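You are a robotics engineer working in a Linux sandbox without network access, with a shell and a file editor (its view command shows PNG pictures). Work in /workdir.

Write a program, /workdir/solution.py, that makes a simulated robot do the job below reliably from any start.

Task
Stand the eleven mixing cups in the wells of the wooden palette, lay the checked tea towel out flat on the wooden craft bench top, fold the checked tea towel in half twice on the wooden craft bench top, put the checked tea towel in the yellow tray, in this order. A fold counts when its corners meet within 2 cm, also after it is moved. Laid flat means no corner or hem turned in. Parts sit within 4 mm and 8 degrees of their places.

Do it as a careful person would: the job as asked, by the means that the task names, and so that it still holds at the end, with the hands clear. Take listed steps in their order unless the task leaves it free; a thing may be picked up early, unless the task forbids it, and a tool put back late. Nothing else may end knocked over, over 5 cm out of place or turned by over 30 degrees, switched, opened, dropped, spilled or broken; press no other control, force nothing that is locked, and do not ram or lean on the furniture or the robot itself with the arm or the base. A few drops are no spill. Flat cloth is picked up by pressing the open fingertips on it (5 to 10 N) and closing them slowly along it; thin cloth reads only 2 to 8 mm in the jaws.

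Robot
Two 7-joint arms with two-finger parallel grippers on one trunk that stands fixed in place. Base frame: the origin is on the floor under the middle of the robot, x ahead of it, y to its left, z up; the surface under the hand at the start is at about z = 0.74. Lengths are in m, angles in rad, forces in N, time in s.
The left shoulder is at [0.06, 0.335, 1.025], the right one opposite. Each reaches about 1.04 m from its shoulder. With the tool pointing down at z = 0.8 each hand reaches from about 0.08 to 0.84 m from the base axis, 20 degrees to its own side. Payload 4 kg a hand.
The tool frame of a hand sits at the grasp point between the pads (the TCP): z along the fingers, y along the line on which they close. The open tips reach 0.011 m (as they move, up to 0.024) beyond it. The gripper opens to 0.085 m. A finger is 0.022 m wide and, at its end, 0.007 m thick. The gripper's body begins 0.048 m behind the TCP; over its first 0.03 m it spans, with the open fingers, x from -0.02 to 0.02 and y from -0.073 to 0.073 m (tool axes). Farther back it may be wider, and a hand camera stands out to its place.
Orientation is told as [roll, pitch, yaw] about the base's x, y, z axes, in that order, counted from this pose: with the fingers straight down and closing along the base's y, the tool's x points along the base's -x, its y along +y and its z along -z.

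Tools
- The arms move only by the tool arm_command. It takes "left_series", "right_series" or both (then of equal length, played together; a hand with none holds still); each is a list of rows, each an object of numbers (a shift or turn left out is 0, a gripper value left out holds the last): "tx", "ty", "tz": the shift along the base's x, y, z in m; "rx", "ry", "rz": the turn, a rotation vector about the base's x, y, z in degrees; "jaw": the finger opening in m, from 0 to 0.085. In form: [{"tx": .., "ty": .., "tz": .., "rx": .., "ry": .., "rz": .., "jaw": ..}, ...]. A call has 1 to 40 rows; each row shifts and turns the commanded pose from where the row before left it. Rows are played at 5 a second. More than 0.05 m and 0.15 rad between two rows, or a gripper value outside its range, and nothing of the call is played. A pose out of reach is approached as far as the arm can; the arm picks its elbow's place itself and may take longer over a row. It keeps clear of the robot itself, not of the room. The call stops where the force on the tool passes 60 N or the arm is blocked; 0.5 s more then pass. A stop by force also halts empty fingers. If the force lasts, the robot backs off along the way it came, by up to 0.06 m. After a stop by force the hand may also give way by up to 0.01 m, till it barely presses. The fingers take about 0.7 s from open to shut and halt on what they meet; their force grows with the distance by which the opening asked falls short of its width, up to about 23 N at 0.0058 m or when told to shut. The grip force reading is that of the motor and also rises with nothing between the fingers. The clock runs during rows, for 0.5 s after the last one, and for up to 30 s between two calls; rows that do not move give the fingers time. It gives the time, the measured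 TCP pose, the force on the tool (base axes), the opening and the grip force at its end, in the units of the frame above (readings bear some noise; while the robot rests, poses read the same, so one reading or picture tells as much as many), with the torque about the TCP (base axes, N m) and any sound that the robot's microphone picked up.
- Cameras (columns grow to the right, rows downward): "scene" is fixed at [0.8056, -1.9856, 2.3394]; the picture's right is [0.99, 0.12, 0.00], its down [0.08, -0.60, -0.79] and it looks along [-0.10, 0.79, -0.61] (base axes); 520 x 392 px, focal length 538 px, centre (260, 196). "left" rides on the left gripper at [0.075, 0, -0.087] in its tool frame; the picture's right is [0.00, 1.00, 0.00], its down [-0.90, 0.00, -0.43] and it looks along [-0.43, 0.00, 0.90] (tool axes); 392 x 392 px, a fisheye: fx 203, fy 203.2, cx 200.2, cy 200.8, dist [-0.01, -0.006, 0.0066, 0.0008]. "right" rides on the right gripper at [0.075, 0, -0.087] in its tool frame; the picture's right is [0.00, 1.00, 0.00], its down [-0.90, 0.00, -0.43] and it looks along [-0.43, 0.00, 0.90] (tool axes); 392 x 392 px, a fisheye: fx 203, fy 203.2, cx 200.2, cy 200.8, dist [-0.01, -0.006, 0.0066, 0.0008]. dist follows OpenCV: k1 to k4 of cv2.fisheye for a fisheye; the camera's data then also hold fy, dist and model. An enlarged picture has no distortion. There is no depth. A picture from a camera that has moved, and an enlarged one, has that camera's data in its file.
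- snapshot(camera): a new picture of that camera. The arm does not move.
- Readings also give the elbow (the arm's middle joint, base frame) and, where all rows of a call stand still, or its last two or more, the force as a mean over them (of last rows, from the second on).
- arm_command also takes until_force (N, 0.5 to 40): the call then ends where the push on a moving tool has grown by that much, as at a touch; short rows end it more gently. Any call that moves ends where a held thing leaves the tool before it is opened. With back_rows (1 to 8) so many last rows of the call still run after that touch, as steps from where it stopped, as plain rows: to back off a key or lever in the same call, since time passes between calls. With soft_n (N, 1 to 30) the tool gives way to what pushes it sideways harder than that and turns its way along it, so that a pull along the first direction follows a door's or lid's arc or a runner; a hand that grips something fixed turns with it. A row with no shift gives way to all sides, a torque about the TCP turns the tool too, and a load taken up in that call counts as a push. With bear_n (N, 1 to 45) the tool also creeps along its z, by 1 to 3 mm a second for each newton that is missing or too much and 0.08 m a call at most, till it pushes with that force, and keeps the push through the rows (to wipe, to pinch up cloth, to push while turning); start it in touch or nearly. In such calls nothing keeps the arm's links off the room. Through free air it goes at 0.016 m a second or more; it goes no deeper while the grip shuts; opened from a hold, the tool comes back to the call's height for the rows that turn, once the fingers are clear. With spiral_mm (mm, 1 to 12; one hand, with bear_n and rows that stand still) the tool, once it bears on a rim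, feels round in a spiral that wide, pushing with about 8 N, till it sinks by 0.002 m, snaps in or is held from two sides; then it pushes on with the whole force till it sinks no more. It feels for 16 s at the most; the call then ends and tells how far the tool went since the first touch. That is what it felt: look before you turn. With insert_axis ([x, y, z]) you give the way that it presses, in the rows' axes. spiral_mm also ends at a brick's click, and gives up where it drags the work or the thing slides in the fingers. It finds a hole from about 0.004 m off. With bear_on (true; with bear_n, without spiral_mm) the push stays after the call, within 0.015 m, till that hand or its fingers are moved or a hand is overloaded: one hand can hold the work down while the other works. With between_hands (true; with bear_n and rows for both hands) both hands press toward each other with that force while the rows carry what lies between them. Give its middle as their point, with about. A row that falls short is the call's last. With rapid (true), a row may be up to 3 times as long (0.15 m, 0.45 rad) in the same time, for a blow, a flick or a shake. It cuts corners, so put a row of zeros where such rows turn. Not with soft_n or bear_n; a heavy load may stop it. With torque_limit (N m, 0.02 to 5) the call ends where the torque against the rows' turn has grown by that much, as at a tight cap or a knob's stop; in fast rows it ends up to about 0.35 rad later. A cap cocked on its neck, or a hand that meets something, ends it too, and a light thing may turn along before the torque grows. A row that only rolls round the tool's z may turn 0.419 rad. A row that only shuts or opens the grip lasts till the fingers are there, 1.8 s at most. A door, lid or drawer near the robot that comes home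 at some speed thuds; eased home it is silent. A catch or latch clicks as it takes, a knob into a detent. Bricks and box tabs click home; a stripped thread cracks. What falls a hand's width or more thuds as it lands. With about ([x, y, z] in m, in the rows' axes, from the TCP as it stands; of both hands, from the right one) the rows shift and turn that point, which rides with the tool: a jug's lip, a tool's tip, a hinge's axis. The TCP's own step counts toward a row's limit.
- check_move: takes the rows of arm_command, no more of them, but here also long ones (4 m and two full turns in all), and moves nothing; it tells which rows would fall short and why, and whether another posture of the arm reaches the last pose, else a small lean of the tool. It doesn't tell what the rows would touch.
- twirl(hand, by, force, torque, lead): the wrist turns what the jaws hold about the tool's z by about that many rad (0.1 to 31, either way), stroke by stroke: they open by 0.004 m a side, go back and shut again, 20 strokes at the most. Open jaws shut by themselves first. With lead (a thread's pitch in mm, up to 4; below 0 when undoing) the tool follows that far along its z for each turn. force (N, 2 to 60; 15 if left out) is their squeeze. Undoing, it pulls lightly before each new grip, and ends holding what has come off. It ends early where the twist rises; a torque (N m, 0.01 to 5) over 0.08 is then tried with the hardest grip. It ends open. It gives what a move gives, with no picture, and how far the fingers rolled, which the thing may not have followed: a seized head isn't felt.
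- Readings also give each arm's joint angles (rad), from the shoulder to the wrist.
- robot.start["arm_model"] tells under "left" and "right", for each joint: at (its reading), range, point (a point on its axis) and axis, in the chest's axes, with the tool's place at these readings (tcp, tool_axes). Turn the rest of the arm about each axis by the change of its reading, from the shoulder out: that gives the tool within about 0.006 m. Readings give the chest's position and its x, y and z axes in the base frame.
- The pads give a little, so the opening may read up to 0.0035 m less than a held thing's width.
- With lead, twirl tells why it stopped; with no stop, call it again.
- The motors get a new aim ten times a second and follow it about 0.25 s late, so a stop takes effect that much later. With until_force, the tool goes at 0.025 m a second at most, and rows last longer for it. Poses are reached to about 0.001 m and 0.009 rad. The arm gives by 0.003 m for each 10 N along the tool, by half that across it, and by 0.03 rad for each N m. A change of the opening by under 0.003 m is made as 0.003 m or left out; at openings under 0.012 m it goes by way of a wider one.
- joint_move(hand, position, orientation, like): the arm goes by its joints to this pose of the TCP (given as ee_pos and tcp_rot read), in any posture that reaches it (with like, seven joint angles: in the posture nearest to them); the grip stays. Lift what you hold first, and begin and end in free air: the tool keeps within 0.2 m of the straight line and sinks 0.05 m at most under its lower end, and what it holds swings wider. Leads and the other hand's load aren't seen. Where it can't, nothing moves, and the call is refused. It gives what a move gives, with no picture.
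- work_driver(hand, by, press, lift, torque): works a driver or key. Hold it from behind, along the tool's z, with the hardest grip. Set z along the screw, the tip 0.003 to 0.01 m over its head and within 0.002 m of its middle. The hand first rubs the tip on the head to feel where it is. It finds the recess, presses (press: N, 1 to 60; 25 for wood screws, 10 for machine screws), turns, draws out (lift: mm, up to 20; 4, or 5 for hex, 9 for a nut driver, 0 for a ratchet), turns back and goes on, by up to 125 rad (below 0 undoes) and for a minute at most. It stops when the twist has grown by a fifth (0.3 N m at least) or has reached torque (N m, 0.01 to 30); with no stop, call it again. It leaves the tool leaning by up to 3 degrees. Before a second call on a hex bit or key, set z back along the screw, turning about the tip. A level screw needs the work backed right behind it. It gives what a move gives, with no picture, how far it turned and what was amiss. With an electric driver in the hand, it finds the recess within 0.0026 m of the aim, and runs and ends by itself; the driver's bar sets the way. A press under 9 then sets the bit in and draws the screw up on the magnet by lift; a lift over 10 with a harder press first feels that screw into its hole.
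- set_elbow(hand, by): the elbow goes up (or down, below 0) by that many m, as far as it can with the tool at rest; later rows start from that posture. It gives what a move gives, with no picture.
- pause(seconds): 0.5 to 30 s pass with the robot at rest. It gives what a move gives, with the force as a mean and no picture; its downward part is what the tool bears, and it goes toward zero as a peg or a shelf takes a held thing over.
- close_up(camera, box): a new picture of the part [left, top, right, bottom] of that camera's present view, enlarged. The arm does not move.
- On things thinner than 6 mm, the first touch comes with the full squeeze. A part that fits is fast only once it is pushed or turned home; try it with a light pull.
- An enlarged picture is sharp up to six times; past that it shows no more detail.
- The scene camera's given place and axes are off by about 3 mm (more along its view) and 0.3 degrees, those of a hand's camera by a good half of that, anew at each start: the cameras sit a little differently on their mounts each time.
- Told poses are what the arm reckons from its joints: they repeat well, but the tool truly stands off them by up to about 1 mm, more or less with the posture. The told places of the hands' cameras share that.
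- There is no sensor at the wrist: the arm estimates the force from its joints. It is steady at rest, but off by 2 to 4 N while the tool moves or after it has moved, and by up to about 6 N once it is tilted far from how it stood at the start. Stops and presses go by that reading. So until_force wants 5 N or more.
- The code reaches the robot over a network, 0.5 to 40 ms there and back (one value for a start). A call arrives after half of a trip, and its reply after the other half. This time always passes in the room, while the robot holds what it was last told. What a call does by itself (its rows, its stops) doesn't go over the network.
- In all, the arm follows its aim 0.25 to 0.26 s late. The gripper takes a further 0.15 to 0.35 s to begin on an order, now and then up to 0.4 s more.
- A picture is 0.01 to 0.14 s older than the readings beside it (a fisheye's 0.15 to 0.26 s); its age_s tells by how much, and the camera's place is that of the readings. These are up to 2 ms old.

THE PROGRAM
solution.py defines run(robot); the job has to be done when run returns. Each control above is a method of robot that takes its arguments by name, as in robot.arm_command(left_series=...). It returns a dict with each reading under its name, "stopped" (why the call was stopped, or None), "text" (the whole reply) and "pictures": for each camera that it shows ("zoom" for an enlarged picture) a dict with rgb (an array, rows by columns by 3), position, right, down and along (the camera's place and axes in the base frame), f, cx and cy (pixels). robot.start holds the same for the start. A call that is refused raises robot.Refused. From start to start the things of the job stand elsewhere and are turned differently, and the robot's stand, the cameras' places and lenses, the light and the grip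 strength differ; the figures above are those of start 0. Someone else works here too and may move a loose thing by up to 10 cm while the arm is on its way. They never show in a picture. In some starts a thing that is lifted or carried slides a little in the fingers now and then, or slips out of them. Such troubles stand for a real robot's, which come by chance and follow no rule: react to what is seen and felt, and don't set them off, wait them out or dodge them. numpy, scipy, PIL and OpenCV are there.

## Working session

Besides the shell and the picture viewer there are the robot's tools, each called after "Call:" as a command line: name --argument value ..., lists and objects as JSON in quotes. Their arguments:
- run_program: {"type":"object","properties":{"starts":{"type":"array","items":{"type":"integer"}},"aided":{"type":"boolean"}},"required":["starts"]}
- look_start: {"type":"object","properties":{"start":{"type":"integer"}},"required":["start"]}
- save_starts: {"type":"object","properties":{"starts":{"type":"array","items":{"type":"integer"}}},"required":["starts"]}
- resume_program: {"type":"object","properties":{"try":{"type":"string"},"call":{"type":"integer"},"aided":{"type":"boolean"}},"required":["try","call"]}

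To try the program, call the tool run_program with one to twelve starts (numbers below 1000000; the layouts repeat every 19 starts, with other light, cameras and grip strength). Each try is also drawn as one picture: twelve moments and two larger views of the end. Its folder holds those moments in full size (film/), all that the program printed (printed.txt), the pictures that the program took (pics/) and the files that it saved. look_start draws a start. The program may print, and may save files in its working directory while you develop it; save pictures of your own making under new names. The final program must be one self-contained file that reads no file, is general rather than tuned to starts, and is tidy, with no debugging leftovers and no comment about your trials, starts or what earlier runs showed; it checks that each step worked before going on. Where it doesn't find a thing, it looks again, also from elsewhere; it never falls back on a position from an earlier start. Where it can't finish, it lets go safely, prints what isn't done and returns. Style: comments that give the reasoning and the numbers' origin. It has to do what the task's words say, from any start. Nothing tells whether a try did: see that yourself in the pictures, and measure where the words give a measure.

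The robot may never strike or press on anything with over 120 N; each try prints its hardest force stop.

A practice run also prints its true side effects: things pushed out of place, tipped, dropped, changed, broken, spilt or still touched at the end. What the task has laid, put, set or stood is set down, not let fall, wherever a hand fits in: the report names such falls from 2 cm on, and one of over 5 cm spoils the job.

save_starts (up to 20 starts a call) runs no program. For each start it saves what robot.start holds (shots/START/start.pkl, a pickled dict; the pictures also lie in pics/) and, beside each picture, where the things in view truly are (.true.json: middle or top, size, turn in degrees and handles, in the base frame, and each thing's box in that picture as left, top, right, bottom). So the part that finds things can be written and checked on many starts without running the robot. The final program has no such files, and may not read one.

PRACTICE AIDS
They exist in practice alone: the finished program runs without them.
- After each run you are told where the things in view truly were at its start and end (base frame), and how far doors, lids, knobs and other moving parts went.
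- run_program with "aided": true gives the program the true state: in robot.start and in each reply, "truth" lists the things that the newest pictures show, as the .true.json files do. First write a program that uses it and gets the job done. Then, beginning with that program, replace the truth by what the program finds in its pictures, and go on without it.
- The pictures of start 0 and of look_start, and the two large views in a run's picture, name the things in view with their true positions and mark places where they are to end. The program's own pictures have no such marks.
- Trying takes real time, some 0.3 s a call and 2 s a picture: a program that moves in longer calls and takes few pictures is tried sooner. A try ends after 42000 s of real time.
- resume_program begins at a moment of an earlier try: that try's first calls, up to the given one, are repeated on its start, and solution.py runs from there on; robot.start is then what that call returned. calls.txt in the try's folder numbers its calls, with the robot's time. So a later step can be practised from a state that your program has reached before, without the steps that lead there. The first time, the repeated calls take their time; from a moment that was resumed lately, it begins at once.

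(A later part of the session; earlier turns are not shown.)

```bash
cd /workdir; cat src/p0* src/p1*; cat dev/y10.py dev/l654.sh dev/t_cl3.py
```

```text
"""Stand eleven mixing cups in a palette, then spread, fold and put away a tea towel.

Everything is found with the two hand cameras: the scene camera stands somewhere else at
each start and may see next to nothing. Their pictures are projected onto level planes of
known height, which gives metric top views without any depth.

Lengths are in m, forces in N and angles in degrees, unless a comment says otherwise.
"""
import itertools
from dataclasses import dataclass, replace
from functools import cached_property

import cv2
import numpy as np
from scipy import ndimage
from scipy.optimize import least_squares, minimize
from scipy.spatial.transform import Rotation

HANDS = ("left", "right")
SIDE = {"left": 1, "right": -1}
OTHER = {"left": "right", "right": "left"}
UP = np.array([0.0, 0.0, 1.0])
BENCH_Z = 0.74  # from the robot's data sheet


class Trouble(Exception):
    """A step did not go as planned; the caller may look again and retry."""


class Slipped(Trouble):
    """What a hand held has left its fingers."""


class OutOfSight(Trouble):
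    """A picture does not show what it was taken for."""


def report(trouble):
    print(f"Trying again, because {trouble}.")
    log('TROUBLE', trouble)  # DEV


def unit(vector):
    vector = np.asarray(vector, float)
    return vector / max(np.linalg.norm(vector), 1e-12)


def direction(angle):
    """The level unit vector at this angle from the base's x."""
    return np.array([np.cos(np.radians(angle)), np.sin(np.radians(angle))])


def bearing(vector):
    return float(np.degrees(np.arctan2(vector[1], vector[0])))


def wrap(angle, about=0.0, period=360.0):
    """The equivalent of an angle that lies nearest to `about`."""
    return about + (angle - about + period / 2) % period - period / 2


def cross(a, b):
    return a[0] * b[1] - a[1] * b[0]


def at_height(xy, z):
    xy = np.asarray(xy, float)[..., :2]
    return np.concatenate([xy, np.full(xy.shape[:-1] + (1,), z)], axis=-1)


def climb(score, start, steps):
    """The parameters near `start` at which a score is highest; `steps` are the first strides."""
    simplex = np.vstack([np.zeros(len(steps)), np.eye(len(steps))])
    best = minimize(lambda x: -score(start + x * steps), simplex[0], method="Nelder-Mead",
                    options={"initial_simplex": simplex, "xatol": 0.03, "fatol": 1.0})
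    return start + best.x * steps
# ----------------------------------------------------------------------------------------
# Arms
#
# A pose is [x, y, z, heading, lean about x, lean about y] of the TCP. With no lean the
# fingers point down, the camera sits towards the heading and the jaws close across it.
# The heading is never wrapped, so a path cannot wind the wrist the wrong way round.
# ----------------------------------------------------------------------------------------

SHOULDER = {hand: np.array([0.06, 0.335 * SIDE[hand], 1.025]) for hand in HANDS}
UPPER_ARM, FOREARM, WRIST_TO_TCP = 0.421, 0.314, 0.310  # between the arm model's joints
WRIST_SPANS = 0.265, 0.722  # shoulder to wrist; the elbow's range allows 0.244 to 0.735
FINGER_WIDTH, FINGER_THICKNESS, JAW_MAX = 0.022, 0.007, 0.085
CAMERA_IN_TOOL = np.array([0.075, 0.0, -0.087])
ROW_KEYS = ("tx", "ty", "tz", "rx", "ry", "rz")
ROW_SHIFT, ROW_TURN, CALL_ROWS = 0.04, 8.3, 40  # inside arm_command's limits


def tip_length(opening):
    """How far the fingertips reach beyond the TCP: they swing on an arc, fitted to the
    data sheet's 0.024 m when shut and 0.011 m when open."""
    return 0.024 - 0.055 + np.sqrt(0.055 ** 2 - (opening / 2 - 0.007) ** 2)


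SHUT_TIP = (0.0, 0.0, tip_length(0.0))


def tool_axes(pose):
    lean = Rotation.from_rotvec([pose[4], pose[5], 0.0], degrees=True)
    turn = Rotation.from_euler("z", pose[3], degrees=True)
    return (lean * turn).as_matrix() @ np.diag([1.0, -1.0, -1.0])


def tool_pose(point, heading, lean=0.0, towards=None, offset=(0.0, 0.0, 0.0)):
    """The pose that puts `offset` (tool frame) at `point`, with the fingers swung by `lean`
    from straight down towards a bearing (by default the heading)."""
    x, y = lean * direction(heading if towards is None else towards)
    pose = np.array([0.0, 0.0, 0.0, heading, y, -x])
    pose[:3] = np.asarray(point, float) - tool_axes(pose) @ np.asarray(offset, float)
    return pose


def pose_of(position, axes, near_heading):
    """The pose that has these tool axes."""
    up = -axes[:, 2]
    lean = unit([-up[1], up[0], 0.0]) * np.arccos(np.clip(up[2], -1.0, 1.0))
    heading = bearing(Rotation.from_rotvec(-lean).apply(axes[:, 0]))
    return np.array([*position, wrap(heading, near_heading), *np.degrees(lean[:2])])


def shifted(pose, x=0.0, y=0.0, z=0.0):
    return pose + np.array([x, y, z, 0.0, 0.0, 0.0])


def azimuth(hand, point):
    """The heading at which the last joint is in the middle of its range."""
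    return bearing(np.asarray(point)[:2] - SHOULDER[hand][:2])


def wrist_offset(hand, pose):
    return pose[:3] - WRIST_TO_TCP * tool_axes(pose)[:, 2] - SHOULDER[hand]


def elbow_offset(wrist):
    """Where the elbow is when it points upward; both as seen from the shoulder."""
    span, along = np.linalg.norm(wrist), unit(wrist)
    cosine = min((UPPER_ARM ** 2 + span ** 2 - FOREARM ** 2) / (2 * UPPER_ARM * span), 1.0)
    return UPPER_ARM * (cosine * along + np.sqrt(1 - cosine ** 2) * unit(UP - along[2] * along))


def wrist_angles(hand, pose):
    """With the elbow up: how far the wrist is bent, and how far its last joint is turned."""
    wrist = wrist_offset(hand, pose)
    x, y, z = unit(wrist - elbow_offset(wrist)) @ tool_axes(pose)
    return bearing((z, np.hypot(x, y))), wrap(bearing((x, y)), pose[3] - azimuth(hand, pose))


def in_reach(hand, pose):
    """Whether elbow and wrist stay short of their ends; the wrist's is at 117 degrees."""
    span = np.linalg.norm(wrist_offset(hand, pose))
    return WRIST_SPANS[0] < span < WRIST_SPANS[1] and wrist_angles(hand, pose)[0] < 109


def clearance(poses):
    """The gap between the two arms, whose own guard lets the cameras touch. Each arm is a
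    chain of balls of 0.045 m radius; the one for the camera reaches 0.095 m from the axis."""
    balls = []
    for hand, pose in poses.items():
        wrist = wrist_offset(hand, pose)
        palm, camera = pose[:3] + [[0.0, 0.0, -0.05], [0.05, 0.0, -0.1]] @ tool_axes(pose).T
        joints = [palm, SHOULDER[hand] + wrist, SHOULDER[hand] + elbow_offset(wrist), SHOULDER[hand]]
        balls.append(np.vstack([camera, *(np.linspace(a, b, 12) for a, b in zip(joints, joints[1:]))]))
    return np.linalg.norm(balls[0][:, None] - balls[1], axis=-1).min() - 2 * 0.045


def drawn_in(hand, pose):
    """The nearest pose that the elbow's range allows: the straight way between two poses in
    reach may leave it."""
    wrist = wrist_offset(hand, pose)
    return shifted(pose, *(unit(wrist) * np.clip(np.linalg.norm(wrist), *WRIST_SPANS) - wrist))


def reaching_pose(hand, point, heading, offset):
    """A pose in free air, leaning away from the shoulder no more than the reach demands."""
    for lean in sorted(range(-40, 65, 5), key=abs):
        pose = tool_pose(point, heading, lean, azimuth(hand, point), offset)
        if in_reach(hand, pose):
            return pose
    raise Trouble(f"the {hand} hand cannot reach {np.round(point, 2)}")


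class Arms:
    """Absolute moves on top of arm_command's relative rows."""

    def __init__(self, robot):
        self.robot = robot
        self.readings = robot.start
        self.aim = {}      # the commanded pose, which the robot does not tell
        self.samples = {}  # how many readings that estimate rests on
        self.still = True
        if "t" not in self.readings: self.readings = robot.pause(seconds=0.5)  # DEV
        for hand in HANDS:
            self.resync(hand, 0.0)

    def call(self, control, **arguments):
        try:
            reply = getattr(self.robot, control)(**arguments)
        except self.robot.Refused as refusal:
            raise Trouble(f"{control} was refused: {refusal}") from refusal
        if "t" in reply:
            self.readings, self.still = reply, control == "pause"
        dev_call(control, arguments, reply)  # DEV
        return reply

    @property
    def time(self):
        return self.readings["t"]

    def opening(self, hand):
        return self.readings[f"{hand}_gripper_width"]

    def force(self, hand):
        return np.array(self.readings[f"{hand}_wrist_force"])

    def pose(self, hand, near_heading=None):
        """The measured pose."""
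        told = Rotation.from_euler("xyz", self.readings[f"{hand}_tcp_rot"]).as_matrix()
        return pose_of(self.readings[f"{hand}_ee_pos"], told @ np.diag([-1.0, 1.0, -1.0]),
                       self.aim[hand][3] if near_heading is None else near_heading)

    def resync(self, hand, near_heading=None):
        self.aim[hand] = self.pose(hand, near_heading)
        self.samples[hand] = 0

    def rows(self, paths, shift, turn):
        """Rows through the hands' waypoints, in step, and the pose that each row aims at."""
        aims = {hand: [self.aim[hand]] for hand in paths}
        for waypoints in zip(*(np.atleast_2d(path) for path in paths.values())):
            legs = [goal - aims[hand][-1] for hand, goal in zip(paths, waypoints)]
            need = max(max(np.linalg.norm(leg[:3]) / shift,
                           (abs(leg[3]) + np.linalg.norm(leg[4:])) / turn) for leg in legs)
            for hand, goal in zip(paths, waypoints):
                poses = np.linspace(aims[hand][-1], goal, int(need) + 2)[1:]
                aims[hand].extend(drawn_in(hand, pose) for pose in poses)
        rows = {hand: [] for hand in paths}
        for hand, poses in aims.items():
            for a, b in zip(poses, poses[1:]):
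                swing = Rotation.from_matrix(tool_axes(b) @ tool_axes(a).T)
                values = [*(b - a)[:3], *swing.as_rotvec(degrees=True)]
                rows[hand].append(dict(zip(ROW_KEYS, map(float, values))))
        return rows, aims

    def can_move(self, paths):
        rows, _ = self.rows(paths, 0.3, 45.0)
        reply = self.call("check_move", **{f"{hand}_series": rows[hand] for hand in paths})
        return not any("would fall short" in key for key in reply)

    def move(self, paths, jaw=(), step=ROW_SHIFT, rapid=False, **options):
        """Take each hand through its waypoints. Returns False if until_force ended the
        move, and raises Trouble if anything else kept a hand from arriving."""
        # Rapid rows turn no faster than others, since that would swing the elbow out.
        rows, aims = self.rows(paths, 2.5 * step if rapid else step, ROW_TURN)
        if rapid:
            options["rapid"] = True
            for hand in paths:
                self.raise_elbow(hand)
        for hand in paths:
            widths = jaw.get(hand, ()) if isinstance(jaw, dict) else jaw
            for row, width in zip(rows[hand], np.atleast_1d(widths)):
                row["jaw"] = float(width)
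        for first in range(0, len(next(iter(rows.values()))), CALL_ROWS):
            part = {f"{hand}_series": rows[hand][first:first + CALL_ROWS] for hand in paths}
            reply = self.call("arm_command", **part, **options)
            why = reply["stopped"] or next((f"{key}: {reply[key]}" for key in reply
                                            if "out of reach" in key), None)
            if why:
                for hand in paths:
                    passed = np.array(aims[hand][first:first + CALL_ROWS + 1])[:, 3]
                    self.resync(hand, (passed.min() + passed.max()) / 2)
                if "as much as was asked" in why:
                    return False
                raise (Slipped if "left the tool" in why else Trouble)(why)
        for hand in paths:
            if "bear_n" in options:  # the tool has crept off the path
                self.samples[hand] = 0
            # Readings scatter by 1 mm about the commanded pose, so they are averaged.
            goal = aims[hand][-1]
            self.samples[hand] = min(self.samples[hand] + 1, 6)
            self.aim[hand] = goal + (self.pose(hand, goal[3]) - goal) / self.samples[hand]
        return True

    def raise_elbow(self, hand):
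        """The elbow drifts as the arm picks its own posture, and a wall may stand 0.2 m beside it."""
        upright = SHOULDER[hand] + elbow_offset(wrist_offset(hand, self.pose(hand)))
        if np.linalg.norm(self.readings[f"{hand}_elbow"] - upright) > 0.08:
            log('  elbow', hand, self.readings[f"{hand}_elbow"] - upright)  # DEV
            self.call("set_elbow", hand=hand, by=0.1)

    def shift(self, hands, x=0.0, y=0.0, z=0.0, **options):
        return self.move({hand: shifted(self.aim[hand], x, y, z) for hand in hands}, **options)

    def set_jaws(self, hands, *widths, **options):
        """One standing row for each of the widths."""
        rows = [{"jaw": float(width)} for width in widths]
        reply = self.call("arm_command", **{f"{hand}_series": rows for hand in hands}, **options)
        if options or reply["stopped"]:
            for hand in hands:
                self.resync(hand)

    def settle(self):
        """Pictures are 0.25 s old, and that long before a move ends the hand is still under way."""
        if not self.still:
            self.call("pause", seconds=0.7)

    def is_flipped(self, hand):
        """Whether the wrist has bent through straight, which turns its range round."""
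        return np.cos(self.readings[f"{hand}_joint angles"][4]) < -0.5

    def go_home(self, hand):
        """Into a known posture, elbow up and every rolling joint near the middle of its
        range: the arms may start with the wrist wound almost to either of its ends."""
        self.call("joint_move", hand=hand, position=[0.42, 0.335 * SIDE[hand], 1.08],
                  orientation=[0.0, 0.0, np.pi], like=[0.0, 0.2, 0.0, 1.6, 0.0, 1.3, 0.0])
        self.resync(hand, 0.0)
# resume experiments on 036_start654 call 324 (flat towel; edge 0.35, wall near)
def setup(robot):
    global _T0
    _T0=_time.time()
    eyes=Eyes(Arms(robot)); arms=eyes.arms
    eyes.cast={'right':np.array([0.0526,0.0479]),'left':np.array([0.075,0.0863])}
    for h in HANDS: arms.resync(h,-45*SIDE[h]); eyes.snapshot(h)
    job=TowelJob.__new__(TowelJob); job.eyes=eyes; job.done=set()
    job.lane=Lane(0.3494,-0.3435,Rectangle(np.array([0.6143,0.2807]),0,TRAY_SIZE)); job.hands=ClothHands(eyes,job.lane)
    job.tray_home=Rectangle(np.array([0.6142,0.081]),-29.4,TRAY_SIZE); job.tray_aside=job.lane.tray
    DEV['arms']=arms
    return job
def run(robot):
    import traceback
    try: experiment(setup(robot))
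    except Exception: log('CRASH',traceback.format_exc()[-700:])
def experiment(job):
    strip=fold_once(job.hands,TopLayer.of_flat(job.hands.look())); log(strip.fills_its_size(),strip.stripes,job.hands.held)
    packet=fold_again(job.hands,strip); job.check_folds(packet)
cd /workdir; d=$(ls -d runs/*_start654 | tail -1); date; grep -v "\] look\| tips " $d/log.txt | sed 's/array//g' | cut -c1-230; python3 dev/flow.py ${1:-0.6} $d/v*.jpg
import sys,os; sys.path.insert(0,'/workdir/dev'); os.chdir('/tmp')
from t_elbow import *
def post(h,path):
    q=np.array([0,0.2,0,1.6,0,1.3,0.]); a=tool_pose([0.42,0.335*SIDE[h],1.08],0)
    for b in path: q,e,m=follow(h,q,a,b,8); a=b
    R=tool_axes(a); w=a[:3]-0.31*R[:,2]; J=[a[:3]-0.05*R[:,2],w,e,SHOULDER[h]]
    return np.vstack([a[:3]+R@[0.05,0,-0.1],*(np.linspace(u,v,12) for u,v in zip(J,J[1:]))]),q,e,w
name=lambda i:'cam' if i==0 else ['hand','fore','upper'][(i-1)//12]+str((i-1)%12)
for x0,yl in((0.37,0.146),(0.37,0.11),(0.37,0.03),(0.42,0.11)):
  for b in(-45,-25,0):
    for tilt,ll in((45,-25),(35,-25),(45,-10)):
        d=direction(b); c=np.array([x0,yl-0.055*(1+b/45)])
        L=Grip('left',c+0.08*d,d,np.zeros(2),0.085,heading=b,lean=ll).pose(0)
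        out=[]
        for s,z in((-0.015,0.03),(0.015,0)):
            R=Grip('right',c+s*d,d,d,0.06,heading=b+90).ramp(0.06,z,tilt)
            A,B=post('left',[L]),post('right',[R]); D=np.linalg.norm(A[0][:,None]-B[0],axis=-1); i,j=np.unravel_index(D.argmin(),D.shape)
            out+=[round(D.min()-0.09,3),name(i),name(j)]
        print(x0,yl,b,tilt,ll,*out,'up',round(clearance(dict(left=L,right=R)),3),'Le',A[2].round(2),'Re',B[2].round(2),'Rw',B[3].round(2),'q',B[1][4:].round(1))
```

```bash
cd /workdir; cat src/p6*; cat dev/hooks.py dev/build.py dev/mock.py
```

```text
# ----------------------------------------------------------------------------------------
# Seeing the towel
#
# It measures 8 x 6 checks. A pink stripe runs along two sides of every check, and stripes
# are red where they cross. So one corner has a stripe along both its hems, the opposite
# one along neither, and the other two along one hem each.
# ----------------------------------------------------------------------------------------

CHECK, STRIPE = 0.0488, 0.0145
TOWEL_LENGTH, TOWEL_WIDTH = 8 * CHECK, 6 * CHECK
TOWEL_DIAGONAL = np.hypot(TOWEL_LENGTH, TOWEL_WIDTH)
LAYER = 0.002
CLOTH_Z = BENCH_Z + LAYER
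# The pattern's misfit is 0.06 to 0.13 at a flat corner and up to 0.2 at a wavy one. Where a
# fold only looks like a corner, it is 0.22 or more.
REAL_MISFIT = 0.21


def stripe_at(distance):
    """1 on a stripe and 0 off it, at this distance from a striped hem; blurred like a picture."""
    off_middle = np.abs(wrap(distance - STRIPE / 2, period=CHECK))
    return np.clip(0.5 + (STRIPE / 2 - off_middle) / 0.004, 0.0, 1.0)


@dataclass
class Corner:
    """A point that juts out of the towel's outline."""
    point: np.ndarray
    hems: np.ndarray  # unit vectors along its two sides
    stripes: tuple    # for each, 1 if it sets out across a stripe, and -1 if across white
    misfit: float     # how unlike a real, flat corner it looks

    @property
    def real(self):
        return self.misfit < REAL_MISFIT

    @property
    def inward(self):
        return unit(self.hems.sum(axis=0))

    def facing(self, point):
        """The same corner, with that hem first which leads towards a point."""
        order = 1 if (self.hems[0] - self.hems[1]) @ (point - self.point) > 0 else -1
        return Corner(self.point, self.hems[::order], self.stripes[::order], self.misfit)


@dataclass
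class Hem:
    """A stretch of hem by which the towel can be lifted."""
    ends: tuple  # as corners that face each other; the first one is real
    length: float

    @property
    def flat(self):
        return self.ends[1].real


class TowelView(TopView):
    """A top view with the towel picked out."""

    def __init__(self, pictures, low, high, edge_x, z=CLOTH_Z):
        super().__init__(pictures, low, high, z, 0.001)
        usable = self.seen & (self.xy[..., 0] > edge_x)
        usable &= self.brightness > np.median(self.brightness[usable]) - 0.95  # no grippers
        # Wood is no more red than yellow; the squares are by 0.8, or by 0.5 when blurred.
        squares = opened(usable & (self.redness - self.yellowness > 0.35), 2)
        if self.area(squares) < STRIPE ** 2:
            raise OutOfSight("the towel is not in sight")
        # The cloth next to the red squares shows what its colours are in this light.
        beside = usable & (cv2.dilate(squares.astype(np.uint8), disc(12)) > 0)
        beside &= ~squares
        cloth_level = np.percentile(self.yellowness[beside], 35)
        paleness = np.clip((cloth_level + 0.16 - self.yellowness) / 0.12, 0.0, 1.0)
        pale = usable & (paleness > 0.5)
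        pale &= self.redness > np.percentile(self.redness[beside & pale], 15) - 0.17  # not green
        pale = opened(pale | squares, 2)
        self.cloth = ndimage.binary_fill_holes(largest_part(closed(pale, 2), squares))
        self.bare = usable & (paleness < 0.5)
        self.cover = cv2.GaussianBlur(np.float32(~self.bare | self.cloth), (0, 0), 1.5)
        # 0 for white, 1 for pink and 2 for red: the number of stripes at each place.
        white = np.percentile(self.redness[self.cloth], 25)
        self.stripes = np.interp(self.redness - white, [0.0, 0.165, 0.8], [0, 1, 2])
        self.edge = self.outline(self.cloth)
        self.centre = self.xy[self.cloth].mean(axis=0)
        self.cut_off = self.sample(ndimage.distance_transform_edt(self.seen), self.edge) < 6

    @cached_property
    def corners(self):
        """The sharp points of the outline, those most like a real corner first."""
        edge = ndimage.gaussian_filter1d(self.edge, 2.0, axis=0, mode="wrap")
        ahead, behind = np.roll(edge, -18, axis=0) - edge, np.roll(edge, 18, axis=0) - edge
        angles = np.degrees(np.arctan2(cross(ahead.T, behind.T), (ahead * behind).sum(axis=1)))
        angles %= 360
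        sharpest = angles == ndimage.minimum_filter1d(angles, 25, mode="wrap")
        sharpest &= ~self.cut_off
        found = [self.match_corner(edge[i], bearing(ahead[i]), bearing(ahead[i]) + angles[i])
                 for i in np.flatnonzero(sharpest & (angles < max(135, angles.min() + 15)))]
        if not found:
            raise OutOfSight("no tip of the towel shows")
        return sorted(found, key=lambda corner: corner.misfit)

    def shortfall(self, point):
        """How near the outline comes to a point."""
        return np.linalg.norm(self.edge - point, axis=1).min()

    def match_pattern(self, guess, u, v, depth, phase=0.0):
        """Fit a patch of the pattern, and any bare bench beside it, near a guess. Its points
        lie u and v along the guess's hems, and `depth` inside the cloth's edge."""
        on_cloth, by_hem = depth > 0.002, (depth < 0.01) & (u + v < 0.045) & (depth.min() < 0)
        cover = np.clip(0.5 + depth[by_hem] / 0.004, 0.0, 1.0)
        pattern = stripe_at(guess.stripes[0] * (u + phase)) + stripe_at(guess.stripes[1] * v)

        def placed(fit):
            hems = direction([bearing(hem) for hem in guess.hems] + fit[2:4]).T
            return guess.point + fit[:2], hems

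        def misfits(fit):
            point, hems = placed(fit)
            xy = point + (np.stack([u, v], axis=1) * (1 + fit[4:])) @ hems
            return np.concatenate([
                (self.sample(self.stripes, xy) - pattern)[on_cloth] / np.sqrt(on_cloth.sum()),
                (self.sample(self.cover, xy[by_hem]) - cover) / np.sqrt(2 * by_hem.sum() + 1),
                # Cloth shears and wrinkles a little, but hardly stretches.
                [0.4 * hems[0] @ hems[1], *fit[4:]]])

        best = least_squares(misfits, np.zeros(6), x_scale=[0.002, 0.002, 4, 4, 0.05, 0.05],
                             max_nfev=20, ftol=1e-3)
        return Corner(*placed(best.x), guess.stripes, float(np.linalg.norm(best.fun)))

    def match_corner(self, point, first, second):
        """The kind of corner that best fits a point of the outline whose sides run at these
        bearings."""
        u, v = np.mgrid[-0.009:0.075:0.003, -0.009:0.075:0.003]
        u, v = u[u + v < 0.105], v[u + v < 0.105]
        square = direction((first + second) / 2 + np.array([-45, 45])).T
        corner = min((self.match_pattern(Corner(point, square, stripes, 0), u, v, np.minimum(u, v))
                      for stripes in itertools.product((1, -1), repeat=2)),
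                     key=lambda match: match.misfit)
        # The pattern fits a corner whose very tip is turned in, but the outline stops short.
        corner.misfit += 15 * max(self.shortfall(corner.point) - 0.005, 0)
        if not corner.real:
            corner.point, corner.hems = point, direction([first, second]).T
        return corner

    def follow_hem(self, corner):
        """Follow a real corner's first hem, half a check at a time, as far as the pattern fits,
        and yield the stretches that end beside the bare bench. If nothing lies across the hem,
        the one to the crumpled tip at its other end comes last."""
        u, v = (grid.ravel() for grid in np.mgrid[-0.058:-0.003:0.003, 0.003:0.058:0.003])
        length, stride = 1.5 * CHECK, CHECK / 2
        end = replace(corner, point=corner.point + length * corner.hems[0])
        while length < TOWEL_LENGTH - stride / 2:
            guess = replace(end, point=end.point + stride * end.hems[0])
            match = self.match_pattern(guess, u, v, v, length + stride)
            if match.misfit > 0.3 or np.linalg.norm(match.point - guess.point) > 0.008:
                break
            end, length = match, length + stride
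            beside, within = [[-0.005, -0.01], [-0.03, -0.01]], [[-0.006, 0.006]]
            if end.real and self.is_bare(end.point + beside @ end.hems) \
                    and not self.is_bare(end.point + within @ end.hems):
                yield Hem((corner, replace(end, hems=end.hems * [[-1], [1]])), length)
        for tip in self.corners:
            chord = tip.point - corner.point
            distance = np.linalg.norm(chord)
            if not tip.real and length < distance < TOWEL_LENGTH + 0.02 \
                    and chord @ corner.hems[0] > distance * np.cos(np.radians(14)):
                beside = np.linspace(corner.point, tip.point, 10) - 0.02 * corner.hems[1]
                if length > 0.6 * distance or self.is_bare(beside):
                    yield Hem((corner, tip), distance)

    @cached_property
    def box(self):
        return Rectangle.around(self.edge)

    @cached_property
    def outer_corners(self):
        """The corners nearest to those of the box: near right, far right, far left, near left."""
        points = sorted(self.box.corners, key=lambda point: bearing(point - self.box.centre))
        return [min(self.corners, key=lambda corner, point=point: np.linalg.norm(corner.point - point))
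                for point in points]

    @property
    def share(self):
        """How much of the towel's area it covers."""
        return self.area(self.cloth) / (TOWEL_LENGTH * TOWEL_WIDTH)

    @property
    def is_open(self):
        """Whether no more than a small corner can be turned in."""
        return bool(self.share > 0.97)

    def is_bare(self, points):
        return self.sample(self.cover, points).mean() < 0.25

    def is_whole(self, hem):
        end = hem.ends[1]
        return hem.flat and self.is_bare(end.point + [[-0.01, 0.01], [-0.01, 0.03]] @ end.hems)

    @cached_property
    def hems(self):
        """The best first: a whole hem, else the longest; a crumpled end counts against it."""
        def merit(hem):
            quality = 1 + 2 * self.is_whole(hem) - sum(end.misfit for end in hem.ends)
            return hem.length + CHECK * hem.flat * quality

        found = [hem for corner in self.corners if corner.real for along in corner.hems
                 for hem in self.follow_hem(corner.facing(corner.point + along))]
        return sorted(found, key=merit, reverse=True)


@dataclass
class TopLayer:
    """The uppermost layer of the flat or folded towel. A place on it is counted from one of its
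    corners, along the long hem and along the short one."""
    view: TowelView
    axes: np.ndarray
    stripes: np.ndarray  # as those of a corner
    size: np.ndarray

    @classmethod
    def of_flat(cls, view):
        corner = min(view.outer_corners, key=lambda corner: corner.misfit)
        axes = view.box.axes * np.sign(view.box.axes @ (view.centre - corner.point))[:, None]
        stripes = corner.facing(corner.point + axes[0]).stripes
        return cls(view, axes, np.array(stripes), np.array([TOWEL_LENGTH, TOWEL_WIDTH]))

    def seen_in(self, view):
        """The same layer in a new view, with its corner at the near right."""
        left = view.box.leftward[0]
        return replace(self, view=view, axes=np.array([direction(bearing(left) - 90), left]))

    def find(self, place):
        """Where a place lies, by the phase of the stripes in the check around it. The outline
        alone would be misled by wrinkles, and by lower layers that stick out."""
        view = self.view
        guess = view.centre + (place - self.size / 2) @ self.axes
        local = (view.xy[view.cloth] - guess) @ self.axes.T
        weights = view.stripes[view.cloth] * (np.abs(local).max(axis=1) < CHECK / 2)
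        wave = weights @ np.exp(2j * np.pi * (local + place - self.stripes * STRIPE / 2) / CHECK)
        return guess + np.angle(wave) / (2 * np.pi) * CHECK @ self.axes

    def outline(self):
        """That of all layers, as places on this one."""
        places = np.array(list(itertools.product(
            *(np.linspace(0.04, side - 0.04, round(side / CHECK)) for side in self.size))))
        points = at_height([self.find(place) for place in places], 1)
        return at_height(self.view.edge, 1) @ np.linalg.lstsq(points, places, rcond=None)[0]

    def corner_gap(self):
        """How far apart the four corners of the twice folded towel lie. A longer layer shows in
        the outline. The lowest one may be shorter and hidden, but its corner is the mirror
        image of the top one in the second fold."""
        u, v = self.outline().T
        # A corner ends 1 to 2 mm short of where its hems would meet.
        top, longest = 0.0015 + np.array([(0, 0), (u[v < 0.04].min(), v[u < 0.04].min())])
        on_fold = (v > 0.75 * self.size[1]) & (u > 0.015) & (u < 0.15)
        slope, width = np.polyfit(u[on_fold], v[on_fold], 1)
        mirrored = -slope * TOWEL_WIDTH, 2 * width - TOWEL_WIDTH + 0.01  # the loop takes up 1 cm
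        lowest = np.clip(mirrored, longest, (max(u.max() - self.size[0], longest[0]), np.inf))
        log('  layers', (np.array([top, longest, lowest]) * 1000).round().tolist())  # DEV
        return max(np.linalg.norm(a - b) for a, b in itertools.combinations((top, longest, lowest), 2))

    def fills_its_size(self):
        """Layers that miss each other by 2 cm make the towel 1 cm larger if they lie in line,
        and widen the box around it if they lie askew."""
        view = self.view
        sides = np.sqrt(12 * np.linalg.eigvalsh(np.cov(view.xy[view.cloth].T)))  # of a rectangle
        body, box = sides - sorted(self.size), np.sort(view.box.size) - sorted(self.size)
        dev_gap(view, body, box)  # DEV
        return np.abs(body).max() < 0.009 and box.max() < 0.017
# ---- dev hooks ----
import time as _time, pickle as _pickle
_T0=_time.time(); _LOG=open('log.txt','a',buffering=1); DEV=dict(t=0,calls=0,truth=[],n=0)
np.set_printoptions(precision=4,suppress=True,linewidth=200,legacy='1.25')
def log(*a):
    print(f"[{DEV['calls']} {DEV['t']:.0f}s {_time.time()-_T0:.0f}r]",*[round(x,4) if isinstance(x,float) else x for x in a],file=_LOG)
def dev_call(c,args,r):
    DEV['calls']+=1; DEV['t']=r.get('t',DEV['t'])
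    if r.get('truth'): DEV['truth']=r['truth']
    x=[f'{k}: {v}' for k,v in r.items() if 'out of reach' in k or 'fall short' in k or 'sound' in k or 'hear' in k]
    if r.get('left_elbow',[0,0])[1]>max(DEV.get('el',0)+0.02,0.40): DEV['el']=r['left_elbow'][1]; log('  ELBOW y',DEV['el'])
    if r['stopped'] or x and c!='set_elbow': log('  !!',c,(r['stopped'] or '')[:110],*[s[:200] for s in x])
def true_thing(name):
    return next((t for t in DEV['truth'] if name in t['name']),None)
def log_towel(tag=''):
    t=true_thing('tea towel')
    if t: log('  TRUE',tag,t['own_corners'],t['lies_open'],t['top_z'])
def dump(tag,**data):
    DEV['n']+=1; _pickle.dump(dict(data,truth=DEV['truth']),open(f"d{DEV['n']:03d}_{tag}.pkl",'wb'))
def show(tag,view,lines=(),texts=()):
    DEV['n']+=1; im=view.rgb[...,::-1].copy()
    px=lambda p: np.round((np.asarray(p)[...,:2]-view.low)[...,::-1]/view.cell).astype(np.int32)
    for pts,col in lines: cv2.polylines(im,[px(pts)],False,col,1,cv2.LINE_AA)
    for p,s in texts:
        for col,th in(((0,0,0),3),((255,255,255),1)): cv2.putText(im,s,tuple(int(v) for v in np.minimum(px(p)+4,[im.shape[1]-8*len(s),im.shape[0]-3])),0,0.45,col,th)
    cv2.imwrite(f"v{DEV['n']:03d}_{tag}_{DEV['calls']}.jpg",im)
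def scene_shot(arms,p,r=0.3):
    if 'sc' not in DEV: DEV['sc']=arms.robot.start['pictures'].get('scene') or arms.call('snapshot',camera='scene')['pictures']['scene']
    c=DEV['sc']; u,v=project(c,p); w=c['f']*r/camera_coordinates(c,p)[2]
    rep=arms.call('close_up',camera='scene',box=[float(x) for x in(max(0,u-w*1.3),max(0,v-w),min(520,u+w*1.3),min(392,v+w))])
    DEV['n']+=1; cv2.imwrite(f"v{DEV['n']:03d}_scene_{DEV['calls']}.jpg",rep['pictures']['zoom']['rgb'][...,::-1])
def hand_shot(arms,h,tag,box=(110,130,290,310)):
    rep=arms.call('close_up',camera=h,box=list(box))
    DEV['n']+=1; cv2.imwrite(f"v{DEV['n']:03d}_{tag}_{DEV['calls']}.jpg",rep['pictures']['zoom']['rgb'][...,::-1])
def dev_towel(view,pictures,lane,tag='towel'):
    dump(tag,pictures=pictures,low=view.low,high=view.xy[-1,-1],edge_x=lane.edge_x); DEV['n']-=1
    C=view.corners; t=true_thing('tea towel')
    L=[([k.point+0.02*k.hems[0],k.point,k.point+0.02*k.hems[1]],(0,160,0) if k.real else (0,255,255)) for k in C]
    L+=[([e.point+0.006*e.hems[1] for e in h.ends],(255,128,0)) for h in view.hems]
    if t: L+=[([np.array(q[:2])+0.004*direction(a) for a in range(0,361,45)],(255,0,0)) for q in t['own_corners']]
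    show(tag,view,L,[(k.point,f'{k.stripes.count(1)}:{k.misfit:.2f}') for k in C if k.misfit<0.45])
    log('look',[(k.point.round(3).tolist(),k.stripes.count(1),round(k.misfit,2)) for k in C if k.misfit<0.45],'hems',list({(id(h.ends[0])):round(h.length/CHECK,1) for h in view.hems[::-1]}.values())); log_towel()
import os as _os
START=int(__import__('re').findall(r'start(\d+)',_os.getcwd())[0]) if 'start' in _os.getcwd() else -1
RNG=np.random.default_rng(abs(START))
class OutOfTime(Exception): pass
def dev_budget():
    if _time.time()-_T0>DEV.get('budget',1e9): raise OutOfTime()
def true_cups(): return [t for t in DEV['truth'] if 'mixing' in t['name']]
def dev_true_cup(cup):
    T=sorted(true_cups(),key=lambda t:np.linalg.norm(t['centre']-cup.centre))
    if T: log('  ERR',((cup.centre-T[0]['centre'])*1000).round(1),round(cup.tilt),T[0]['tilt'])
def dev_gap(view,body,box):
    t=true_thing('tea towel'); g=None
    if t:
        C=np.array(t['own_corners']); D=np.linalg.norm(C[:,None]-C,axis=-1)*1000; g=np.sort(D[np.triu_indices(4,1)]).round()[[0,1] if view.share>0.4 else [0,2,5]]
    log('RESULT',g,'share',round(view.share,3),'body',(body*1000).round(),'box',(box*1000).round())
def dev_cups_result(eyes,cups):
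    if not DEV['truth']: return log('CUPS done')
    eyes.snapshot('right'); tp=true_thing('palette')
    W=well_centres(Rectangle(np.array(tp['centre'][:2]),tp['yaw'],PALETTE_SIZE) if tp else cups.palette); T=true_cups()
    log('CUPS',len(T),bool(tp),max(np.linalg.norm(t['centre'][:2]-W,axis=1).min() for t in T),sorted({t['centre'][2] for t in T}),max(t['tilt'] for t in T))
OPT=dict(w2=[0.064,0.07],tilt3=[35],depth3=[0.03,0.04],lay=[0,2],tipw=[0.04,0.055],tilt1=[20],tilt2=[25])
def dev_choice(k):
    o=OPT[k]; v=o[RNG.integers(len(o))]
    if len(o)>1: log('  VARIANT',k,v)
    return v
import sys,glob
parts=[open(f).read().strip('\n') for f in sorted(glob.glob('/workdir/src/p*.py'))]
s='\n\n\n'.join(parts)+'\n'
if sys.argv[1:]==['final']:
    s=''.join(l for l in s.splitlines(True) if not l.rstrip().endswith('# DEV'))
else:
    open('/workdir/dev/sol.py','w').write(s+open('/workdir/dev/hooks.py').read().replace("open('log.txt','a',buffering=1)","__import__('sys').stdout"))
    s+=open('/workdir/dev/hooks.py').read()+''.join(open(f).read() for f in sys.argv[1:])
compile(s,'solution.py','exec')
open('/workdir/solution.py','w').write(s)
# smoke test: python3 dev/mock.py START [flat|heap]  (runs /workdir/solution.py on a crude kinematic mock)
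import sys,os,pickle,numpy as np,cv2,shutil
from scipy.spatial.transform import Rotation as Rot
sys.path[:0]=['/workdir','/workdir/dev']; import kin,json
S=int(sys.argv[1]); MODE=sys.argv[2] if len(sys.argv)>2 else 'heap'
d=f'/tmp/mock_start{S}'; shutil.rmtree(d,ignore_errors=True); os.makedirs(d); os.chdir(d)
import solution as so
T=kin.layout(S%19); B=np.array(T['cup board']['centre'][:2]); R0=np.diag([-1.,1,-1])
class Robot:
    class Refused(Exception): pass
    def __init__(s):
        s.start=pickle.load(open(f'/workdir/shots/{S%19}/start.pkl','rb')); s.t=0; s.lays=0
        s.p={h:np.array(s.start[h+'_ee_pos']) for h in so.HANDS}; s.R={h:R0.copy() for h in so.HANDS}; s.w={h:0.085 for h in so.HANDS}; s.held={h:None for h in so.HANDS}
        s.tray=so.Rectangle(np.array(T['towel tray']['top'][:2]),T['towel tray']['yaw']+90,(0.27,0.22))
        s.cups=[dict(t,centre=np.array(t['centre'])) for t in json.load(open(f'/workdir/shots/{S%19}/pics/000_scene.true.json'))['things'] if 'mixing' in t['name']]
        s.stage=0
    def towel(s):
        m=np.array([max(B[0]-0.16,0.38)+0.1434,B[1]+0.39]); L,W=0.3904,0.2928; q=np.array([0.372+L/4,0])
        return [so.Rectangle(m-[0,0.15],40,(0.16,0.13)),so.Rectangle(m,40,(0.25,0.2)),so.Rectangle(m,0,(L,W)),so.Rectangle(m,92,(L,W)),so.Rectangle(q,92,(W,L/2)),so.Rectangle(q,92,(W,L/2)),so.Rectangle(q-[0,0.073],2,(L/2,W/2)),so.Rectangle(s.tray.centre,s.tray.angle,(L/2,W/2))][min(s.stage,7)]
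    def truth(s): return [dict(c,centre=c['centre'].tolist()) for c in s.cups]+[dict(name='wooden palette',centre=[B[0]+0.09,B[1],0.758],yaw=-90),dict(name='tea towel',own_corners=so.at_height(s.towel().corners,0.741).round(3).tolist(),lies_open=1,top_z=0.74)]
    def read(s):
        r=dict(t=s.t,stopped=None,text='',pictures={})
        for h in so.HANDS: r.update({h+'_ee_pos':s.p[h].tolist(),h+'_tcp_rot':Rot.from_matrix(s.R[h]@R0.T).as_euler('xyz').tolist(),h+'_gripper_width':s.w[h],h+'_wrist_force':[0,0,0],h+'_joint angles':[0]*7,h+'_elbow':(so.SHOULDER[h]+so.elbow_offset(s.p[h]-0.31*s.R[h][:,2]-so.SHOULDER[h])).tolist()})
        return r
    def pause(s,seconds): assert 0.5<=seconds<=30; s.t+=seconds; return s.read()
    def track(s,k):
        from t_elbow import chain
        if not hasattr(s,'q'): s.q={h:np.array([0,0.2,0,1.6,0,1.3,0.]) for h in so.HANDS}
        p={h:s.p[h].copy() for h in so.HANDS}; R=dict(s.R); cl=9; m={h:[0,0,9,0,0,-9] for h in so.HANDS}
        for i in range(max(len(v) for q,v in k.items() if 'series' in q)):
            balls=[]
            for h in so.HANDS:
                r=k.get(h+'_series',[{}]*40)[i]; p[h]=p[h]+[r.get(q,0) for q in('tx','ty','tz')]; R[h]=Rot.from_rotvec(np.radians([r.get(q,0) for q in('rx','ry','rz')])).as_matrix()@R[h]
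                for _ in range(5):
                    a,b,P,A=chain(h,s.q[h]); s.q[h]=s.q[h]+np.linalg.pinv(np.vstack([np.cross(A,a-P).T,A.T]))@np.r_[p[h]-a,Rot.from_matrix(R[h]@b.T).as_rotvec()]
                w=p[h]-0.31*R[h][:,2]; q=s.q[h]; J=[p[h]-0.05*R[h][:,2],w,P[3],so.SHOULDER[h]]; balls.append(np.vstack([p[h]+R[h]@[0.05,0,-0.1],*(np.linspace(a,b,12) for a,b in zip(J,J[1:]))]))
                o=m[h]; m[h]=[max(o[0],np.linalg.norm(w-so.SHOULDER[h])),max(o[1],abs(q[4])),min(o[2],q[5]),max(o[3],q[5]),max(o[4],abs(q[6])),max(o[5],P[3][1])]
            cl=min(cl,np.linalg.norm(balls[0][:,None]-balls[1],axis=-1).min()-0.09)
        print(so.DEV['calls']+1,'clear %.3f'%cl,*[f"| {h[0]} {(p[h]+0.024*R[h][:,2]).round(3)} span,q5,q6,q6,q7,ely {np.round(m[h],2)}" for h in so.HANDS if h+'_series' in k])
    def set_elbow(s,hand,by): print('SET_ELBOW',hand); return s.read()
    def check_move(s,**k): json.dumps(k); return dict(stopped=None)
    def joint_move(s,hand,position,orientation,like=None): s.p[hand]=np.array(position); s.R[hand]=Rot.from_euler('xyz',orientation).as_matrix()@R0; s.t+=7; return s.read()
    def arm_command(s,**k):
        if os.environ.get('KIN'): s.track(k)
        json.dumps(k); m=3 if k.get('rapid') else 1; n={len(v) for q,v in k.items() if 'series' in q}; assert len(n)==1 and 1<=max(n)<=40; s.t+=0.5+0.2*max(n); rel=False
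        for h in so.HANDS:
            for r in k.get(h+'_series',[]):
                dp=np.array([r.get(q,0) for q in('tx','ty','tz')]); dr=np.radians([r.get(q,0) for q in('rx','ry','rz')])
                assert np.linalg.norm(dp)<=0.05*m and np.linalg.norm(dr)<=0.15*m,r
                s.p[h]=s.p[h]+dp; s.R[h]=Rot.from_rotvec(dr).as_matrix()@s.R[h]; g=s.p[h]+s.R[h][:,2]*0.016
                if s.held[h]=='tray': s.tray.angle+=np.degrees(dr[2]); s.tray.centre=g[:2]+0.108*s.tray.leftward[0]
                elif isinstance(s.held[h],dict): s.held[h]['centre']=g-[0,0,0.005]
                if 'jaw' in r:
                    assert 0<=r['jaw']<=0.085
                    c=min(s.cups,key=lambda c:np.linalg.norm(c['centre']-g))
                    if s.held[h] is None:
                        s.w[h]=r['jaw']
                        if r['jaw']<0.033 and np.linalg.norm(c['centre']-g)<0.012: s.held[h]=c; s.w[h]=0.033
                        elif r["jaw"]<0.002 and g[2]<0.785: s.held[h]='tray' if abs(s.tray.outside(g))<0.01 else 'cloth'; s.w[h]=0.003
                    elif r['jaw']>s.w[h]:
                        if isinstance(s.held[h],dict): s.held[h]['tilt']=0
                        s.stage=max(s.stage,3*(MODE=='flat' and s.held[h]=='tray')); rel|=s.held[h]=='cloth'; s.held[h]=None; s.w[h]=r['jaw']
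        s.stage+=rel
        return s.read()
    def render(s,h,xy,**cam):
        A=s.R[h]@np.array([[0,1,0],[-0.903,0,-0.43],[-0.43,0,0.903]]).T; e=s.p[h]+s.R[h]@[0.075,0,-0.087]; D=xy@A.T
        at=lambda z: e[:2]+D[...,:2]*((z-e[2])/np.minimum(D[...,2],-1e-6))[...,None]
        im=np.zeros(D.shape)+[60,58,62]; P=at(0.74); im[(P[...,0]>B[0]-0.21)&(P[...,1]<B[1]+1.02)]=[190,170,140]
        im[so.Rectangle(B,0,(0.35,0.27)).outside(at(0.751))<0]=[70,92,84]; im[s.tray.outside(at(0.764))<0]=[200,160,30]
        tw=s.towel(); P=at(0.742); U=(P-tw.corners[0])@tw.axes.T; m=tw.outside(P)<0; im[m]=np.array([[185,180,170],[175,144,136],[140,60,57]])[((U%0.0488)<0.0145).sum(-1)][m]
        pal=so.Rectangle(B+[0.09,0],90,(0.21,0.148)); P=at(0.765); im[pal.outside(P)<0]=[205,170,130]
        for w in so.well_centres(pal): im[np.linalg.norm(P-w,axis=-1)<0.017]=[150,120,88]
        for c in s.cups:
            for hh in np.linspace(0,0.026,9): im[np.linalg.norm(at(c['centre'][2]-0.013+hh)-c['centre'][:2],axis=-1)<0.015+hh/13]=[120,125,118]
            if c['centre'][2]+0.03<e[2]: r=np.linalg.norm(at(c['centre'][2]+0.013)-c['centre'][:2],axis=-1); im[r<0.017]=[205,200,192]; im[r<0.0147]=[140,136,130]
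        im=cv2.GaussianBlur(im,(0,0),0.7)+np.random.normal(0,1,im.shape)
        return dict(cam,rgb=np.uint8(im),position=e,right=A[:,0],down=A[:,1],along=A[:,2])
    def snapshot(s,camera):
        u,v=np.meshgrid((np.arange(392)-200)/203,(np.arange(392)-200)/203); r=np.hypot(u,v)+1e-9
        return dict(stopped=None,truth=s.truth(),pictures={camera:s.render(camera,np.dstack([u/r*np.sin(r),v/r*np.sin(r),np.cos(r)]),f=203,fy=203,cx=200,cy=200,dist=[0,0,0,0],model='fisheye')})
    def close_up(s,camera,box):
        camera=camera.replace('scene','left'); json.dumps(box); q=(np.array([[box[i],box[j]] for i in(0,2) for j in(1,3)])-200)/203; r=np.linalg.norm(q,axis=1)[:,None]; q=q/r*np.tan(np.minimum(r,1.2))
        f=392/np.ptp(q,axis=0).max(); cx,cy=196-f*(q.max(0)+q.min(0))/2; u,v=np.meshgrid((np.arange(392)-cx)/f,(np.arange(392)-cy)/f)
        return dict(stopped=None,truth=s.truth(),pictures={'zoom':s.render(camera,np.dstack([u,v,u*0+1]),f=f,cx=cx,cy=cy)})
r=Robot()
if MODE=='exp':
    r.stage=3
    for h in so.HANDS: r.joint_move(h,[0.42,0.335*so.SIDE[h],1.08],[0,0,np.pi])
    r.start=r.read()
so.run(r); print('mock time',r.t); os.system(f'cut -c1-170 log.txt | tail -n {os.environ.get("N",25)}')
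```

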